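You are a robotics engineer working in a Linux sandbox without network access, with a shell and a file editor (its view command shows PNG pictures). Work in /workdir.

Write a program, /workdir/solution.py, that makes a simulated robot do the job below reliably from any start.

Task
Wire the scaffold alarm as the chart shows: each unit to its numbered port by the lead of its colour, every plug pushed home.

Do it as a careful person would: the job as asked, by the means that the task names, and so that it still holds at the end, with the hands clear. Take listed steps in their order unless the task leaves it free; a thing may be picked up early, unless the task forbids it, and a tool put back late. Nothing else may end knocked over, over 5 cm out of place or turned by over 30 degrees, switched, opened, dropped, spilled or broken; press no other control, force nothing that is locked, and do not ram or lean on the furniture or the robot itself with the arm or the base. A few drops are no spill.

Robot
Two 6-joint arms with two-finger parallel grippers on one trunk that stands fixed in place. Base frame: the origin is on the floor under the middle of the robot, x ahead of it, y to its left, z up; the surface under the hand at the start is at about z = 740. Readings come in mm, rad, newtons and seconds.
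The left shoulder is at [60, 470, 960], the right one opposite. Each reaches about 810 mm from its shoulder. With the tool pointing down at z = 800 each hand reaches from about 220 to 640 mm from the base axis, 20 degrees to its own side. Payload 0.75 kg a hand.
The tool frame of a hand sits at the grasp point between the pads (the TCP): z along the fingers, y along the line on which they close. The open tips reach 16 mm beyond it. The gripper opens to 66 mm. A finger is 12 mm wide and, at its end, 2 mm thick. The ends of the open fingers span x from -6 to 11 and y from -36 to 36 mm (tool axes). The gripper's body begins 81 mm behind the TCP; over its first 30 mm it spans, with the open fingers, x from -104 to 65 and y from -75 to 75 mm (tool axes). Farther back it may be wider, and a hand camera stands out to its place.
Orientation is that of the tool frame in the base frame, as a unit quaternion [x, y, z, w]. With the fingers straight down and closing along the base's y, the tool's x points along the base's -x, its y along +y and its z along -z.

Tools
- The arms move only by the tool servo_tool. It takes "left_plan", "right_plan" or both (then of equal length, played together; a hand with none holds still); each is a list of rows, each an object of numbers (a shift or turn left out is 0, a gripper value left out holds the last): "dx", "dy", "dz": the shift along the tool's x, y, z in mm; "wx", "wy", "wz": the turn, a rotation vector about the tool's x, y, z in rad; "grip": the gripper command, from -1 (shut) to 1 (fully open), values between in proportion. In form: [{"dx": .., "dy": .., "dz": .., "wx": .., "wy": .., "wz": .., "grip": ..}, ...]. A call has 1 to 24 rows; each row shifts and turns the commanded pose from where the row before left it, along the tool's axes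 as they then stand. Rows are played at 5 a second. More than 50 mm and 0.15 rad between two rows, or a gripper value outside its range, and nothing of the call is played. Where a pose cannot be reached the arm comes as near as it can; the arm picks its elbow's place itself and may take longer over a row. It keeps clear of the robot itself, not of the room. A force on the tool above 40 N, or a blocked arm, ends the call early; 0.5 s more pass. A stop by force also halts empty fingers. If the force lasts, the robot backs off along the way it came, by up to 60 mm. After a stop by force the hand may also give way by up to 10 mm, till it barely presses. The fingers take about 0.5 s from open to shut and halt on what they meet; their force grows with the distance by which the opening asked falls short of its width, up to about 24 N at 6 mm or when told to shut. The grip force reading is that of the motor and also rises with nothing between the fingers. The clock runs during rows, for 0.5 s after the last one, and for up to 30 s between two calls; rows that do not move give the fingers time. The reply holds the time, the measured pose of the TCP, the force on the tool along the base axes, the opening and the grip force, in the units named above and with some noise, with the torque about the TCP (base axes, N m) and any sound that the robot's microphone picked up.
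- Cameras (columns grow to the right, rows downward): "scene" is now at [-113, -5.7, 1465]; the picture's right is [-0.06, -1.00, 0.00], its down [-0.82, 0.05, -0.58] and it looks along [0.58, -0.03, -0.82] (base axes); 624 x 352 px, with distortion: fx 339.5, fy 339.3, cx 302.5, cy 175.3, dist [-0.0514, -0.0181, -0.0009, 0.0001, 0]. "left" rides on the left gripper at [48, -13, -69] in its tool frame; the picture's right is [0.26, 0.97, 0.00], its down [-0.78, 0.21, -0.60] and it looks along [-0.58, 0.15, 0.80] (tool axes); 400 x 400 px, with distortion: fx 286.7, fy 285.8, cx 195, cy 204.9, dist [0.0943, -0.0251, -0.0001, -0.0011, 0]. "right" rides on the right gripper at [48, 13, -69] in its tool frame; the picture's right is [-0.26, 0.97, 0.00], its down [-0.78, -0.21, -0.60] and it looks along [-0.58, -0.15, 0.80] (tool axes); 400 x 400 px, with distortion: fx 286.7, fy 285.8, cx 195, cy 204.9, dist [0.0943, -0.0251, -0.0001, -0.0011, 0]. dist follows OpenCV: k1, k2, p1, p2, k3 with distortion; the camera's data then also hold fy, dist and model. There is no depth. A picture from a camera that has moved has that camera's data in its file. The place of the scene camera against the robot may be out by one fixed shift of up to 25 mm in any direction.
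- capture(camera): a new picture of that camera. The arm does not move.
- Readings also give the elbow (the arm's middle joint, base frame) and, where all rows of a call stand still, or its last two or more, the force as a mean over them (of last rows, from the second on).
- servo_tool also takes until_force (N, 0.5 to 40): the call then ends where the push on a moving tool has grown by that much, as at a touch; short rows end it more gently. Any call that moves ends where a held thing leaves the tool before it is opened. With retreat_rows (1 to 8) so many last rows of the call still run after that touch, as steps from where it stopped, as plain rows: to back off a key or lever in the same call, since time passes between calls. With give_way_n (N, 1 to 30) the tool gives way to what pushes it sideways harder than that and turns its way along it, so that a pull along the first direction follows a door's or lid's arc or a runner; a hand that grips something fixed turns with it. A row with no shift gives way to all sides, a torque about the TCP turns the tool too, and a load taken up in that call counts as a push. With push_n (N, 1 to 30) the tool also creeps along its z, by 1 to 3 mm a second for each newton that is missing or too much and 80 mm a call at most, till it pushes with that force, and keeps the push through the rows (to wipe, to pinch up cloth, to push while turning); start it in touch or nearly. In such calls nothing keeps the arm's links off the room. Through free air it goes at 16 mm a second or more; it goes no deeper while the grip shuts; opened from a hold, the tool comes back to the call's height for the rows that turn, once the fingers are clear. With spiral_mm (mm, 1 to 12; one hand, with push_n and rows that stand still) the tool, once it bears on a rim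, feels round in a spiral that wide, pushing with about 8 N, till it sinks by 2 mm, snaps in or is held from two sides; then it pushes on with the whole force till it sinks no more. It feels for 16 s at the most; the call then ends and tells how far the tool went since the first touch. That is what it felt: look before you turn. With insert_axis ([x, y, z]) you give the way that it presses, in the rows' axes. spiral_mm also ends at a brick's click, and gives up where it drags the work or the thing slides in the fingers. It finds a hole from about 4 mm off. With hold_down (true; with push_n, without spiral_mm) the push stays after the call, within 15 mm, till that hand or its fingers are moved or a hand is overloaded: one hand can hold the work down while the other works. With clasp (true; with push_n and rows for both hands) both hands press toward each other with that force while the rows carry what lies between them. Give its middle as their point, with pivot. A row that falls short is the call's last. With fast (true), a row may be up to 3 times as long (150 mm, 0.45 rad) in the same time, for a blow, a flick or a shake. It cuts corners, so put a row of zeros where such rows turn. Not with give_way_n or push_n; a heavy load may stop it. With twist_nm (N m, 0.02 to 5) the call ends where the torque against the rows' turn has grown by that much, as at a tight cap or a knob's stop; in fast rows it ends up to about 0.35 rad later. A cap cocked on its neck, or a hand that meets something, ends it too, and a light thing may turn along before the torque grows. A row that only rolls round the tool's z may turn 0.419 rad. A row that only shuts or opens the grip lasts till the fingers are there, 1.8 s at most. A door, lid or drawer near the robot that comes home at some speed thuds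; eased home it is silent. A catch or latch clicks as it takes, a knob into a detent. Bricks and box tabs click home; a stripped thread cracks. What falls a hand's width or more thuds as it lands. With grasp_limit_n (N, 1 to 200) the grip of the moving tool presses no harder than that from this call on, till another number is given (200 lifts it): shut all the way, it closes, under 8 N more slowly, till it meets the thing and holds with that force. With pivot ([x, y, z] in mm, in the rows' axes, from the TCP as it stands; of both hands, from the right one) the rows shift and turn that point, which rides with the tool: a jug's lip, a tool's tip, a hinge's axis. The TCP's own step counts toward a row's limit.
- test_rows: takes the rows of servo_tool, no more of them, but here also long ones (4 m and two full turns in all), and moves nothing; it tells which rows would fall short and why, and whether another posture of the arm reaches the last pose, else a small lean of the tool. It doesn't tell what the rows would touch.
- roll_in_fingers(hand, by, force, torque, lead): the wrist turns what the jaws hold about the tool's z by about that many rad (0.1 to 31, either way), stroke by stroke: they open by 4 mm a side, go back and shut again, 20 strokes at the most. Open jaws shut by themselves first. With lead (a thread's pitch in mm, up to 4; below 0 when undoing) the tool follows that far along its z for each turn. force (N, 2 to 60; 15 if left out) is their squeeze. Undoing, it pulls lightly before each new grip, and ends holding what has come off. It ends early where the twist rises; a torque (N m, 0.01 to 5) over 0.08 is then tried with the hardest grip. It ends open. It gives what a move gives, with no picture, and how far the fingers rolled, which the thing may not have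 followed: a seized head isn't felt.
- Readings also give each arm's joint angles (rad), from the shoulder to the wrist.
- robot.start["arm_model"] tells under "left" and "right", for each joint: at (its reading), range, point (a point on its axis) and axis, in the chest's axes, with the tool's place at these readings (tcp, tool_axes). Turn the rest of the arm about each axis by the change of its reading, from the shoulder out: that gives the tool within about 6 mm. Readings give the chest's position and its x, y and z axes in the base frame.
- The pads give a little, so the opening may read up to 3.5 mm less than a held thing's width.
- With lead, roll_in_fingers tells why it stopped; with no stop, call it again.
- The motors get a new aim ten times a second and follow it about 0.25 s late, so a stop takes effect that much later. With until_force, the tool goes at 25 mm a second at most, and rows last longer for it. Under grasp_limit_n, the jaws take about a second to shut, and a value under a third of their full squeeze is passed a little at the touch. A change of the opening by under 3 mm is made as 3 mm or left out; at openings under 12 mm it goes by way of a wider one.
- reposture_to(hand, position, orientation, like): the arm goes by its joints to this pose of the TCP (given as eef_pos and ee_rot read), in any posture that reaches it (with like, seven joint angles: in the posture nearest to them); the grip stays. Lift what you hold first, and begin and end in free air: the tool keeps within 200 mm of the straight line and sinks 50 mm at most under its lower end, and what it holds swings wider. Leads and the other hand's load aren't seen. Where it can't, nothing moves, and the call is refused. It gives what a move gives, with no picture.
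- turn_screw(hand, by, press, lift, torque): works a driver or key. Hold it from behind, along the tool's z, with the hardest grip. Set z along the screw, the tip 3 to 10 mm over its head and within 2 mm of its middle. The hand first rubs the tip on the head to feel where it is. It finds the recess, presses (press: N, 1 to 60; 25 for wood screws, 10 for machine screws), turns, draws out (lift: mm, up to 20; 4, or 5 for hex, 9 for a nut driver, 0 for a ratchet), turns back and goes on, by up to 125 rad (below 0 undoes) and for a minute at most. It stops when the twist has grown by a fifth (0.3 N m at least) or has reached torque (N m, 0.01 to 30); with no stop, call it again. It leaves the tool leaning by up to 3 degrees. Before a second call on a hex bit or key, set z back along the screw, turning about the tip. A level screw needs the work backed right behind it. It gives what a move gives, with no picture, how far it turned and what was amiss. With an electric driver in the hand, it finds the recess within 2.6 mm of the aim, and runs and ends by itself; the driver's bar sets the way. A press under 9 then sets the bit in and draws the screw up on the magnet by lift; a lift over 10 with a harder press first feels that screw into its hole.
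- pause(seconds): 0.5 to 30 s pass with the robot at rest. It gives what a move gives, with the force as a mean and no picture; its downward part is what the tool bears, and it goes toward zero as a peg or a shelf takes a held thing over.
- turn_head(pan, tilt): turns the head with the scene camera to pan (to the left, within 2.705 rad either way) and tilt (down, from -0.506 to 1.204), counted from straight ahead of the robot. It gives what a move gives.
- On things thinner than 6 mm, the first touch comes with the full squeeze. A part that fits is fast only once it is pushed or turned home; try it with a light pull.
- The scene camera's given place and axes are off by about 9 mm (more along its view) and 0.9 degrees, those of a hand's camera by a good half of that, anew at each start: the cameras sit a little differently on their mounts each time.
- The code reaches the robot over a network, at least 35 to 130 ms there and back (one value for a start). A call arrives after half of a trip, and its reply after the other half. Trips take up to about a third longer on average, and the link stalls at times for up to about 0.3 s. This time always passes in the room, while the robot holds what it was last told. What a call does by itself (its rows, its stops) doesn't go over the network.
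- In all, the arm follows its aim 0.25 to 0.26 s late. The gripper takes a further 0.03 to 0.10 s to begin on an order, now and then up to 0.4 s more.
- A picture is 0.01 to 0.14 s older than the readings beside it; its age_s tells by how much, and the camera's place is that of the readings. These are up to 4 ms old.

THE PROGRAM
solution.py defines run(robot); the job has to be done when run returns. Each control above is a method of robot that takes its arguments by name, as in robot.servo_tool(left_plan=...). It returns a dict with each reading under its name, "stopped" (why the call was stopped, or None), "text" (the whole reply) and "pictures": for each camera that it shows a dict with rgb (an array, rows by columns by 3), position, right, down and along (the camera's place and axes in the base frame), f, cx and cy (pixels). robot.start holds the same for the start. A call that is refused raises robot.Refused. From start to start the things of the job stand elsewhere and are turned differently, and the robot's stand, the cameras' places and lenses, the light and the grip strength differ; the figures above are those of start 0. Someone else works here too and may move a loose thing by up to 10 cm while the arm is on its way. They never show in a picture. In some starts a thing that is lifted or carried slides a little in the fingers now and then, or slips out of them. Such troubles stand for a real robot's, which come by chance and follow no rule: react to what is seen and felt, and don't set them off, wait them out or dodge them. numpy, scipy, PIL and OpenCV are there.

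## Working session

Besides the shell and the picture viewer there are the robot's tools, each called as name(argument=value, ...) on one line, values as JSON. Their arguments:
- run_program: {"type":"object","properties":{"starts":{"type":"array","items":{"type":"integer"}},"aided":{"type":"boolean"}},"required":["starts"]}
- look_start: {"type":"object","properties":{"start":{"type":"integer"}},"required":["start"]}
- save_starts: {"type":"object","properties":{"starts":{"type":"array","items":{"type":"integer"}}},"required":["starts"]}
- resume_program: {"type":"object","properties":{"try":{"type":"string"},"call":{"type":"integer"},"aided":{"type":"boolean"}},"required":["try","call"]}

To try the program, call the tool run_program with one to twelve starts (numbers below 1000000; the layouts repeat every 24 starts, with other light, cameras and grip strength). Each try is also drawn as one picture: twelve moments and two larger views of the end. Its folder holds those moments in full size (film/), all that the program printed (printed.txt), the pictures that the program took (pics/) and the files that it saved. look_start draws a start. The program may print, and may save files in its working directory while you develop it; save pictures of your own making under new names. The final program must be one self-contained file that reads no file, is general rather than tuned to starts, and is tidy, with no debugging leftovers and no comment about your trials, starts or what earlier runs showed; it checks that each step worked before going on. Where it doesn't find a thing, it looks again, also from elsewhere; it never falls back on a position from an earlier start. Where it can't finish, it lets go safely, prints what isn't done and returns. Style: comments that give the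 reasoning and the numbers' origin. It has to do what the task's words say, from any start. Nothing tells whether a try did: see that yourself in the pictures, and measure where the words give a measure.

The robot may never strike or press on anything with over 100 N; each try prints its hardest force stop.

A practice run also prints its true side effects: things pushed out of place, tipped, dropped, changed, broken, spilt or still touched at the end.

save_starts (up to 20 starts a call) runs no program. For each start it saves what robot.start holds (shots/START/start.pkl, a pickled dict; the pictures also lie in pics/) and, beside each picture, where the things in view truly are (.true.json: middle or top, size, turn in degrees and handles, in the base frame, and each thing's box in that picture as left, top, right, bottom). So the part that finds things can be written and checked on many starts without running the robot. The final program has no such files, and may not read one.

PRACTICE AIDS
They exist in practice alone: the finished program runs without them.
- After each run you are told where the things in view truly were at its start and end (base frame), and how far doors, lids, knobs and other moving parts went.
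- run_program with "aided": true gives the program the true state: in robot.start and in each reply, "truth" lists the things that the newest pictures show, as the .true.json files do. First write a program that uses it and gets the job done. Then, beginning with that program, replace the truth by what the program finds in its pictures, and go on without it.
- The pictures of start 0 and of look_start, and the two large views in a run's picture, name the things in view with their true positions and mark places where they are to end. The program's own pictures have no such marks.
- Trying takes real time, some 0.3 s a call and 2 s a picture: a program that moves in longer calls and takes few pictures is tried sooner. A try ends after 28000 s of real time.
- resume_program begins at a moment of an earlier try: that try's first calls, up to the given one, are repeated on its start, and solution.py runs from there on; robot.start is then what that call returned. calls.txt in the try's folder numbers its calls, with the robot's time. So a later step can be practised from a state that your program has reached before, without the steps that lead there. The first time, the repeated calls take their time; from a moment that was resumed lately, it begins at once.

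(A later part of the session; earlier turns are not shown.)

View /workdir/runs/014_start112/film.png

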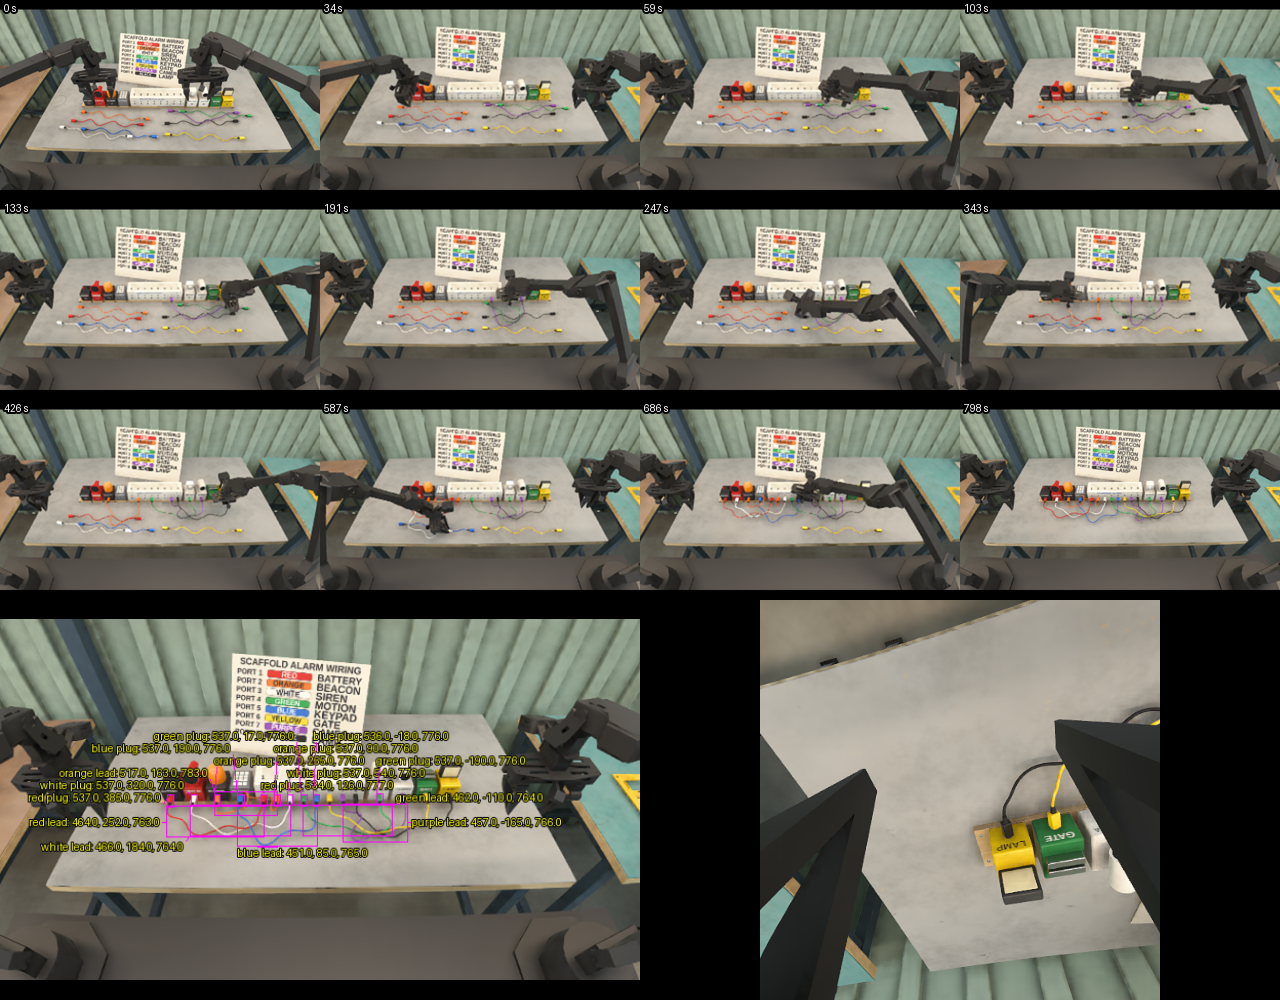

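```bash
cd /workdir && ls && ls runs runs/014_start112 | head -80 && wc -l src/*.py
```

```text
__pycache__
build.sh
dev
m1.png
m2.png
mask_left.png
mask_right.png
pics
runs
shots
solution.py
src
start0
runs:
003_start9
004_start9
005_start9
006_start9
007_start9
008_start9
009_start25
009_start33
009_start42
009_start47
010_start16
010_start28
010_start30
010_start39
010_start42
010_start47
011_start39
012_start39
013_start108
013_start112
013_start114
013_start118
013_start120
013_start121
013_start123
013_start127
014_start112

runs/014_start112:
calls.txt
dbg.txt
film
film.png
log.pkl
pics
printed.txt
solution.py
  187 src/a_head.py
  273 src/b_arm.py
  199 src/c_row.py
  258 src/d_plugs.py
  124 src/e_bench.py
  145 src/f_plan.py
  453 src/g_job.py
 1639 total
```

```bash
cd /workdir && cat src/a_head.py src/b_arm.py
```

```text
"""Wire the scaffold alarm: each unit to its numbered port by the lead of its colour.

The head camera finds the row of units.  Each arm then calibrates its joint readings and its
camera on the row's sockets, and the hand cameras map the loose plugs.  Plug by plug, a hand
takes the body between its fingertips, measures how it sits there, leads the pin into the socket
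and pushes it home along its axis.  At the end all sixteen sockets are looked at once more.

Lengths are in mm and angles in rad.  Unless said otherwise, places are in the site frame: its
origin is on the table under the middle of the hub's face, x points into that face, y to the left
and z up.
"""
from collections import namedtuple
from copy import copy

import cv2
import numpy as np
from scipy.spatial.transform import Rotation

# ---------------------------------------------------------------------------------------------
# The equipment.  Its dimensions were measured by triangulation in hand-camera pictures.

SOCKET_Z = 36.0
UNIT_Y = {"BATTERY": 385.0, "SIREN": 320.0, "BEACON": 255.0, "KEYPAD": 190.0,
          "MOTION": -190.0, "CAMERA": -255.0, "GATE": -320.0, "LAMP": -385.0}
PORT_Y = {f"port {n}": 162.0 - 36.0 * n for n in range(1, 9)}
SOCKETS = {name: np.array([0.0, y, SOCKET_Z]) for name, y in {**UNIT_Y, **PORT_Y}.items()}
UNIT_PAINT = {"BATTERY": (45, 42, 45), "SIREN": (180, 30, 30), "BEACON": (50, 48, 52),
              "KEYPAD": (90, 90, 100), "MOTION": (205, 200, 195), "CAMERA": (205, 200, 195),
              "GATE": (25, 115, 55), "LAMP": (210, 170, 20)}
# What stands on each unit's box: the x of its front, its half width and the z of its top.
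UNIT_TOP = {"BATTERY": (8, 27, 80), "SIREN": (-2, 25, 118), "BEACON": (6, 22, 114), "KEYPAD": (0, 27, 73),
            "MOTION": (4, 22, 108), "CAMERA": (-5, 16, 112), "GATE": (8, 27, 86), "LAMP": (8, 27, 114)}
BOARD_TOP, UNIT_BOX_TOP, HUB_TOP = 14.0, 68.0, 80.0
UNIT_HALF, HUB_HALF, BOARD_HALF = 27.0, 150.0, 432.0
TABLE_EDGE = -260.0

# A plug, along its own x from the middle of its square body.
BODY_HALF = np.array([13.0, 6.2, 6.2])
PIN_TIP = 22.0
BOOT_END, BOOT_RADII = -23.0, (3.9, 2.9)
PIN_LENGTH = PIN_TIP - BODY_HALF[0]
# From plug to plug of a lead laid out, and how far apart its cord lets them be without pulling.
LEAD_LENGTH, TETHER = 360.0, 300.0

CHART = {"red": ("BATTERY", "port 1"), "orange": ("BEACON", "port 2"), "white": ("SIREN", "port 3"),
         "green": ("MOTION", "port 4"), "blue": ("KEYPAD", "port 5"), "yellow": ("GATE", "port 6"),
         "purple": ("CAMERA", "port 7"), "black": ("LAMP", "port 8")}

X, Y, Z = np.eye(3)
RNG = np.random.default_rng(0)


class Failed(Exception):
    """A step did not work; the message says which."""


# ---------------------------------------------------------------------------------------------
# Geometry

def turn(vector):
    return cv2.Rodrigues(np.asarray(vector, float))[0]


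def turn_of(matrix):
    return Rotation.from_matrix(matrix).as_rotvec()


def wrap(angle):
    return (angle + np.pi) % (2 * np.pi) - np.pi


def frame(yaw, tilt=0.0, roll=0.0):
    """Axes with x heading along yaw, rolled about that heading and then raised by tilt."""
    return Rotation.from_euler("ZXY", np.stack(np.broadcast_arrays(yaw, roll, -tilt), -1)).as_matrix()


FINGERS_DOWN = np.diag([-1.0, 1.0, -1.0])


def hand_axes(yaw, tilt, roll=0.0):
    """Tool axes with the camera looking along yaw and the fingers pointing down and, by tilt, ahead."""
    return frame(yaw, tilt, roll) @ FINGERS_DOWN


def hand_angles(axes):
    yaw, roll, pitch = Rotation.from_matrix(axes @ FINGERS_DOWN).as_euler("ZXY")
    return np.array([yaw, -pitch, roll])


def grid(*ranges):
    return np.stack(np.meshgrid(*ranges, indexing="ij"), -1).reshape(-1, len(ranges)).astype(float)


def corners(box):
    """The corners of a box that is given by its lowest and its highest one."""
    return np.where(grid([0, 1], [0, 1], [0, 1]) > 0, box[1], box[0])


def climb(score, start, spread, rounds=6, count=300):
    """Maximise score by the cross-entropy method: sample, keep the best tenth, narrow down."""
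    best, cover = np.array(start, float), np.diag(np.square(spread, dtype=float))
    middle, top = best, -np.inf
    for _ in range(rounds):
        tries = middle + RNG.standard_normal((count, len(best))) @ np.linalg.cholesky(cover).T
        tries[0], tries[1] = best, middle
        values = score(tries)
        order = np.argsort(-values)
        best, top, elite = tries[order[0]], values[order[0]], tries[order[:count // 10]]
        middle, cover = elite.mean(0), 0.85 * np.cov(elite.T) + 0.15 * cover
    return best, top


# ---------------------------------------------------------------------------------------------
# Pictures

def finger_planes(opening, side, margin):
    """Half-spaces (n, d), n.p <= d in tool axes, that enclose one finger: a wedge 10 mm wide and
    1.5 mm thick at its tip, 16.5 mm beyond the TCP, that grows towards the gripper's body."""
    planes = [((0, 0, 1), 16.5), ((0, 0, -1), 75.0),
              ((0, -side, 0), -opening / 2), ((0, side, 0.38), opening / 2 + 7.8),
              ((-1, 0, 0.39), 8.5), ((1, 0, 0.33), 13.5)]
    return [(np.array(n, float), d + margin) for n, d in planes]


class View:
    """A picture with its camera's lens and its place and axes."""

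    def __init__(self, picture, place=None, axes=None):
        self.rgb = np.asarray(picture["rgb"], np.float32)
        self.focal = np.array([picture["f"], picture.get("fy", picture["f"])])
        self.centre = np.array([picture["cx"], picture["cy"]])
        self.lens = np.array(picture.get("dist", np.zeros(5)), float)
        self.size = np.array(self.rgb.shape[1::-1])
        self.place = np.array(picture["position"], float) if place is None else place
        self.axes = np.column_stack([picture[k] for k in ("right", "down", "along")]) if axes is None else axes
        self.clear = np.ones(self.rgb.shape[:2], np.float32)

    def pixels(self, points):
        """Where points show.  Those behind or far beside the lens are put outside the picture."""
        local = ((points - self.place) @ self.axes).astype(np.float32)
        depth = np.maximum(local[..., 2], 1.0)
        a, b = local[..., 0] / depth, local[..., 1] / depth
        r2 = np.minimum(a * a + b * b, 2.0)
        k1, k2, p1, p2, k3 = self.lens.tolist()
        radial = 1 + r2 * (k1 + r2 * (k2 + r2 * k3))
        u = (a * radial + 2 * p1 * a * b + p2 * (r2 + 2 * a * a)) * float(self.focal[0]) + float(self.centre[0])
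        v = (b * radial + 2 * p2 * a * b + p1 * (r2 + 2 * b * b)) * float(self.focal[1]) + float(self.centre[1])
        return np.where(((r2 < 1.8) & (depth > 1.0))[..., None], np.stack([u, v], -1), np.float32(-99))

    def rays(self, pixels):
        lens = np.array([[self.focal[0], 0, self.centre[0]], [0, self.focal[1], self.centre[1]], [0, 0, 1]])
        flat = cv2.undistortPoints(np.asarray(pixels, float).reshape(-1, 1, 2), lens, self.lens).reshape(-1, 2)
        return np.column_stack([flat, np.ones(len(flat))]) @ self.axes.T

    def mask_fingers(self, tool_place, tool_axes, opening, margin=1.5):
        """Mark the pixels whose rays meet a finger (every other pixel is fine enough)."""
        columns, rows = np.arange(0, self.size[0], 2) + 0.5, np.arange(0, self.size[1], 2) + 0.5
        rays = self.rays(grid(rows, columns)[:, ::-1]) @ tool_axes
        eye = (self.place - tool_place) @ tool_axes
        hidden = np.zeros(len(rays), bool)
        for side in (-1, 1):
            enter, leave = np.zeros(len(rays)), np.full(len(rays), 1e4)
            for normal, limit in finger_planes(opening, side, margin):
                rate = rays @ normal
                reach = (limit - eye @ normal) / np.where(np.abs(rate) < 1e-9, 1e-9, rate)
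                enter = np.where(rate < 0, np.maximum(enter, reach), enter)
                leave = np.where(rate >= 0, np.minimum(leave, reach), leave)
            hidden |= enter < leave
        self.clear = cv2.resize(np.float32(~hidden).reshape(len(rows), -1), tuple(self.size.tolist()))

    def hide(self, corners):
        """Mark the pixels that a convex thing with these corners covers."""
        pixels = self.pixels(corners)
        pixels = pixels[pixels[:, 0] != -99]
        if len(pixels) > 2:
            cv2.fillConvexPoly(self.clear, cv2.convexHull(np.int32(np.round(pixels))), 0.0)

    def shows(self, points):
        """The share of these points that is in the picture and not marked as hidden."""
        return sample(self.clear, self.pixels(points)).mean()


def sample(image, pixels):
    """Bilinear values of image at an array of pixels; 0 outside it."""
    table = np.asarray(pixels, np.float32).reshape(len(pixels), -1, 2)
    return cv2.remap(image, table, None, cv2.INTER_LINEAR).reshape(pixels.shape[:-1] + image.shape[2:])



# ---------------------------------------------------------------------------------------------
# The arms.  A pose is six numbers: the place of the grip point, and the hand's yaw, tilt and roll.

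# The middle of the patch on which the fingertips hold a plug, in tool axes.
GRIP_POINT = np.array([2.5, 0.0, 9.0])


def tool_of(poses):
    """The TCP's place and the tool axes that belong to poses."""
    axes = hand_axes(poses[..., 3], poses[..., 4], poses[..., 5])
    return poses[..., :3] - axes @ GRIP_POINT, axes


def shifted(pose, shift):
    return pose + np.r_[shift, 0, 0, 0]


def spin(axis, a, b):
    """The angle about axis that turns a towards b."""
    return np.arctan2(np.cross(a, b) @ axis, (a * b).sum(-1) - (a @ axis) * (b @ axis))


class Chain:
    """The kinematics of one arm, in the base frame."""

    # The readings list seven joints; the third is a blank.
    USED = [0, 1, 3, 4, 5, 6]

    def __init__(self, model, chest):
        self.at = np.array(model["at"])[self.USED]
        self.range = np.array(model["range"])[self.USED]
        self.points = np.array(model["point"])[self.USED] + chest
        self.axes = np.array(model["axis"])[self.USED]
        self.axes /= np.linalg.norm(self.axes, axis=1, keepdims=True)
        self.tool = np.array(model["tcp"]) + chest, Rotation.from_matrix(np.transpose(model["tool_axes"])).as_matrix()

    def forward(self, joints):
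        """The TCP's place, the tool axes, and the 6 x 6 Jacobian (shift, then turn)."""
        turned, shift = np.eye(3), np.zeros(3)
        axes, points = np.empty((2, 6, 3))
        for i, angle in enumerate(joints - self.at):
            axes[i], points[i] = turned @ self.axes[i], turned @ self.points[i] + shift
            turned = turned @ turn(self.axes[i] * angle)
            shift = points[i] - turned @ self.points[i]
        place = turned @ self.tool[0] + shift
        return place, turned @ self.tool[1], np.vstack([np.cross(axes, place - points).T, axes.T])

    def inverse(self, places, axes):
        """Joint angles for n tool poses, with the elbow up and the wrist bent down.  The last three
        axes meet in a point, which settles the first three.  Out of reach, the elbow is straight."""
        def joint(i, angles):
            return Rotation.from_rotvec(np.outer(angles, self.axes[i]))

        a = self.axes
        shoulder, elbow, wrist = self.points[[1, 2, 4]]
        upper, fore = shoulder - elbow, wrist - elbow
        whole = Rotation.from_matrix(axes @ self.tool[1].T)
        target = places - whole.apply(self.tool[0] - wrist) - shoulder
        cosine = (upper @ upper + fore @ fore - (target ** 2).sum(1)) / (2 * np.linalg.norm(upper) * np.linalg.norm(fore))
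        inner, bend = spin(a[2], upper, fore), spin(a[4], a[3], a[5])
        q0 = spin(a[0], wrist - shoulder, target)
        q2 = np.sign(inner) * np.arccos(np.clip(cosine, -1, 1)) - inner
        q1 = spin(a[1], joint(2, q2).apply(fore) - upper, joint(0, -q0).apply(target))
        rest = (joint(0, q0) * joint(1, q1) * joint(2, q2)).inv() * whole
        q4 = np.sign(bend) * np.arccos(np.clip(rest.apply(a[5]) @ a[3], -1, 1)) - bend
        q3 = spin(a[3], joint(4, q4).apply(a[5]), rest.apply(a[5]))
        q5 = spin(a[5], a[4], ((joint(3, q3) * joint(4, q4)).inv() * rest).apply(a[4]))
        return wrap(self.at + np.column_stack([q0, q1, q2, q3, q4, q5]))


class Arm:
    """Moves one hand in the site frame, allowing for the calibration and for the joints' play."""

    # Of each joint, in N m per rad, from the give of the arm under a push.
    STIFFNESS = np.array([140.0, 200.0, 300.0, 110.0, 190.0, 60.0])

    def __init__(self, robot, index, calibration):
        self.robot, self.index, self.calibration = robot, index, calibration
        self.name, self.side = (("left", 1), ("right", -1))[index]
        self.chain = Chain(robot.start["arm_model"][self.name], np.array(robot.start["chest position"]))
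        self.sounds = ""
        self.read(robot.start)
        self.aim = self.joints.copy()
        place, axes = self.read_tool()
        view = View(robot.start["pictures"][self.name])
        self.mount = (view.place - place) @ axes, Rotation.from_matrix(axes.T @ view.axes).as_matrix()
        # Friction leaves a joint short of its aim: by the first row when it rose, by the second
        # when it fell.  These are first guesses; every free move updates them.
        self.lags = np.array([[-3, -12, -6, 0, -6, -6], [2, 24, 9, 7, 2, 1]]) / 1000

    def read_tool(self):
        return np.array(self.reply[self.name + "_eef_pos"]), Rotation.from_quat(self.reply[self.name + "_ee_rot"]).as_matrix()

    def read(self, reply):
        """Take in a reply.  Joint angles are rounded to 1 mrad, so the tool's pose refines them."""
        self.reply = reply
        self.sounds += str(reply.get("heard") or "")
        self.opening = reply[self.name + "_gripper_width"]
        joints = np.array(reply[self.name + "_joint angles"])[Chain.USED]
        place, axes, jacobian = self.chain.forward(joints)
        read_place, read_axes = self.read_tool()
        rates = np.vstack([np.eye(6) / 0.0006, jacobian[:3] / 0.15, jacobian[3:] / 0.001])
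        misses = np.r_[np.zeros(6), (read_place - place) / 0.15, turn_of(read_axes @ axes.T) / 0.001]
        self.joints = joints + np.linalg.lstsq(rates, misses, rcond=None)[0]

    def heard(self, sound):
        """Whether that sound came since the last asking."""
        came, self.sounds = sound in self.sounds, self.sounds.replace(sound, "")
        return came

    def force(self):
        return np.array(self.reply[self.name + "_contact_force"]) @ self.calibration.site()[1]

    def tool(self, joints=None):
        """Where the TCP and the tool axes truly are, in the site frame."""
        origin, site = self.calibration.site()
        place, axes, _ = self.chain.forward((self.joints if joints is None else joints) + self.calibration.of(self)[0])
        return (place - origin) @ site, site.T @ axes

    def pose(self):
        place, axes = self.tool()
        return self.unwound(np.r_[place + axes @ GRIP_POINT, hand_angles(axes)])

    def from_shoulder(self, poses):
        origin, site = self.calibration.site()
        return poses[..., :2] - ((self.chain.points[1] - origin) @ site)[:2]

    def mirrored(self, pose):
        """This hand's counterpart of a pose that is given for the left one."""
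        return np.multiply(pose, [1, self.side] * 3)

    def unwound(self, poses):
        """Poses with their yaw within half a turn of the arm's own heading, as the wrist needs it."""
        way = self.from_shoulder(poses)
        heading = np.arctan2(way[..., 1], way[..., 0])
        poses = np.array(poses, float)
        poses[..., 3] = heading + wrap(poses[..., 3] - heading)
        return poses

    def joints_for(self, poses):
        """What the joints have to read at each of n poses."""
        origin, site = self.calibration.site()
        places, axes = tool_of(poses)
        return self.chain.inverse(places @ site.T + origin, site @ axes) - self.calibration.of(self)[0]

    def strain(self, poses):
        """For each of n poses: 0 where the arm is at ease and 1 at the edge of what it does well: a
        joint near its stop, the elbow nearly straight (at 0.2 rad) or the wrist (at 0)."""
        joints = self.joints_for(poses)
        to_stop = np.minimum(joints - self.chain.range[:, 0], self.chain.range[:, 1] - joints).min(1)
        return np.max([(0.35 - to_stop) / 0.25, (1.0 - joints[:, 2]) / 0.42, (0.7 - joints[:, 4]) / 0.42, 0 * to_stop], axis=0)

    def effort(self, poses):
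        strain = self.strain(poses)
        return np.where(strain > 1, np.inf, strain ** 2)

    def easiest(self, pose, shifts, tilts, rolls):
        """The least strained of the poses that lie by one of these shifts to the arm's own side, tilts
        and rolls from the given one; small changes are preferred.  None if all are out of reach."""
        changes = grid([0], shifts, [0], [0], tilts, rolls) * [1, self.side, 1, 1, 1, -self.side]
        poses = pose + changes
        costs = self.effort(poses) + ((changes / [1, 150, 1, 1, 0.7, 0.9]) ** 2).sum(1)
        return poses[costs.argmin()] if np.isfinite(costs.min()) else None

    def camera_on(self, place, axes):
        """The camera's place and axes on a tool that has these."""
        _, shift, twist = self.calibration.of(self)
        return place + axes @ (self.mount[0] + shift), axes @ turn(twist) @ self.mount[1]

    def look(self, margin=1.5):
        view = View(self.robot.capture(camera=self.name)["pictures"][self.name])
        self.place_view(view)
        view.mask_fingers(*self.tool(), self.opening, margin)
        return view

    def place_view(self, view):
        view.place, view.axes = self.camera_on(*self.tool())

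    def rows_to(self, aims, longest=48.0, widest=0.145):
        """Rows that lead the commanded pose through these joint aims, one each if the limits allow."""
        rows = []
        place, axes, _ = self.chain.forward(self.aim)
        for aim in aims:
            next_place, next_axes, _ = self.chain.forward(aim)
            shift, twist = next_place - place, turn_of(axes.T @ next_axes)
            parts = int(max(np.linalg.norm(shift) / longest, np.linalg.norm(twist) / widest)) + 1
            for part in range(parts):
                step = np.r_[shift @ axes @ turn(twist * part / parts), twist] / parts
                rows.append(dict(zip(("dx", "dy", "dz", "wx", "wy", "wz"), step.tolist())))
            place, axes = next_place, next_axes
        return rows

    def may_go(self, pose):
        """Whether the robot, which keeps clear of its own body, would let the hand go to a pose nearby."""
        rows = self.rows_to(self.joints_for(pose[None]), 1000.0, 1.0)
        return "fall short" not in self.robot.test_rows(**{self.name + "_plan": rows})["text"]

    def play(self, aims, opening=None):
        rows = self.rows_to(aims)
        if opening is not None:
            rows[0]["grip"] = opening / 33.0 - 1
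        self.aim = np.array(aims[-1])
        for first in range(0, len(rows), 24):
            self.read(self.robot.servo_tool(**{self.name + "_plan": rows[first:first + 24]}))
            if self.reply["stopped"]:
                # After a stop the commanded pose is the measured one.
                self.aim = self.joints.copy()
                raise Failed(self.reply["stopped"])

    def route(self, poses, step):
        """Poses, at most step mm and 0.12 rad apart, that ease from each given one to the next."""
        start, parts = self.pose(), []
        for goal in self.unwound(np.array(poses)):
            change = goal - start
            count = int(1.57 * max(np.linalg.norm(change[:3]) / step, np.linalg.norm(change[3:]) / 0.12)) + 2
            parts.append(start + np.outer(1 - np.cos(np.pi * np.arange(1, count + 1) / count), change) / 2)
            start = goal
        return np.vstack(parts)

    def lags_at(self, pose):
        """The shoulder's friction grows with its load: by 6.5 mrad for each 100 mm of reach."""
        lags = self.lags.copy()
        lags[1, 1] += 6.5e-5 * (np.linalg.norm(self.from_shoulder(pose)) - 440)
        return lags

    def move(self, *poses, step=36.0, opening=None, free=True):
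        """Go through poses, aiming each joint past its goal by its lag.  Not free: it may touch."""
        before = last = self.joints
        lag, way, aims = self.joints - self.aim, np.zeros(6), []
        route = self.route(poses, step)
        for pose, joints in zip(route, self.joints_for(route)):
            moving = np.abs(joints - last) > 0.001
            way, last = np.where(moving, np.sign(joints - last), way), np.where(moving, joints, last)
            rising, falling = self.lags_at(pose)
            aims.append(joints - np.where(way > 0, rising, np.where(way < 0, falling, lag)))
        self.play(aims, opening)
        if free:
            # Allowing for the play leaves 2 to 6 mm; much more means that the arm was held back.
            miss = np.linalg.norm(self.pose()[:3] - poses[-1][:3])
            if miss > 30:
                self.reset_aim()
                raise Failed(f"the {self.name} hand did not get where it was sent")
            way = way * (np.abs(self.joints - before) > 0.0015) * (miss < 12)
            # One reading is noisy, and mostly it is the middle of the play that drifts, not its width.
            surprise = (self.joints - self.aim - np.where(way > 0, rising, falling)) * np.abs(way)
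            self.lags += 0.4 * surprise * np.where([way > 0, way < 0], 1.0, 0.9)

    def press(self, pose, lag, point, force):
        """Go to pose, pushing with this force at a point of the tool.  Each joint is aimed past its
        place by what the force bends it, for a soft arm merely sent ahead would push aslant."""
        joints = self.joints_for(pose[None])[0]
        _, axes, jacobian = self.chain.forward(joints + self.calibration.of(self)[0])
        force = self.calibration.site()[1] @ force
        torques = np.r_[force, np.cross(axes @ point, force)] @ jacobian / 1000
        self.play([joints - lag + torques / self.STIFFNESS])

    def reset_aim(self):
        """Command the pose that the hand has, whatever was commanded before."""
        try:
            self.read(self.robot.reposture_to(hand=self.name, position=self.reply[self.name + "_eef_pos"],
                                              orientation=self.reply[self.name + "_ee_rot"]))
            self.aim = self.joints.copy()
        except self.robot.Refused:
            self.relax()

    def relax(self):
        """Stop pressing: aim each joint at the middle of its play."""
        self.play([self.joints - self.lags_at(self.pose()).mean(0)] * 2)

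    def grip(self, opening):
        self.play([self.aim] * 3, opening)
```

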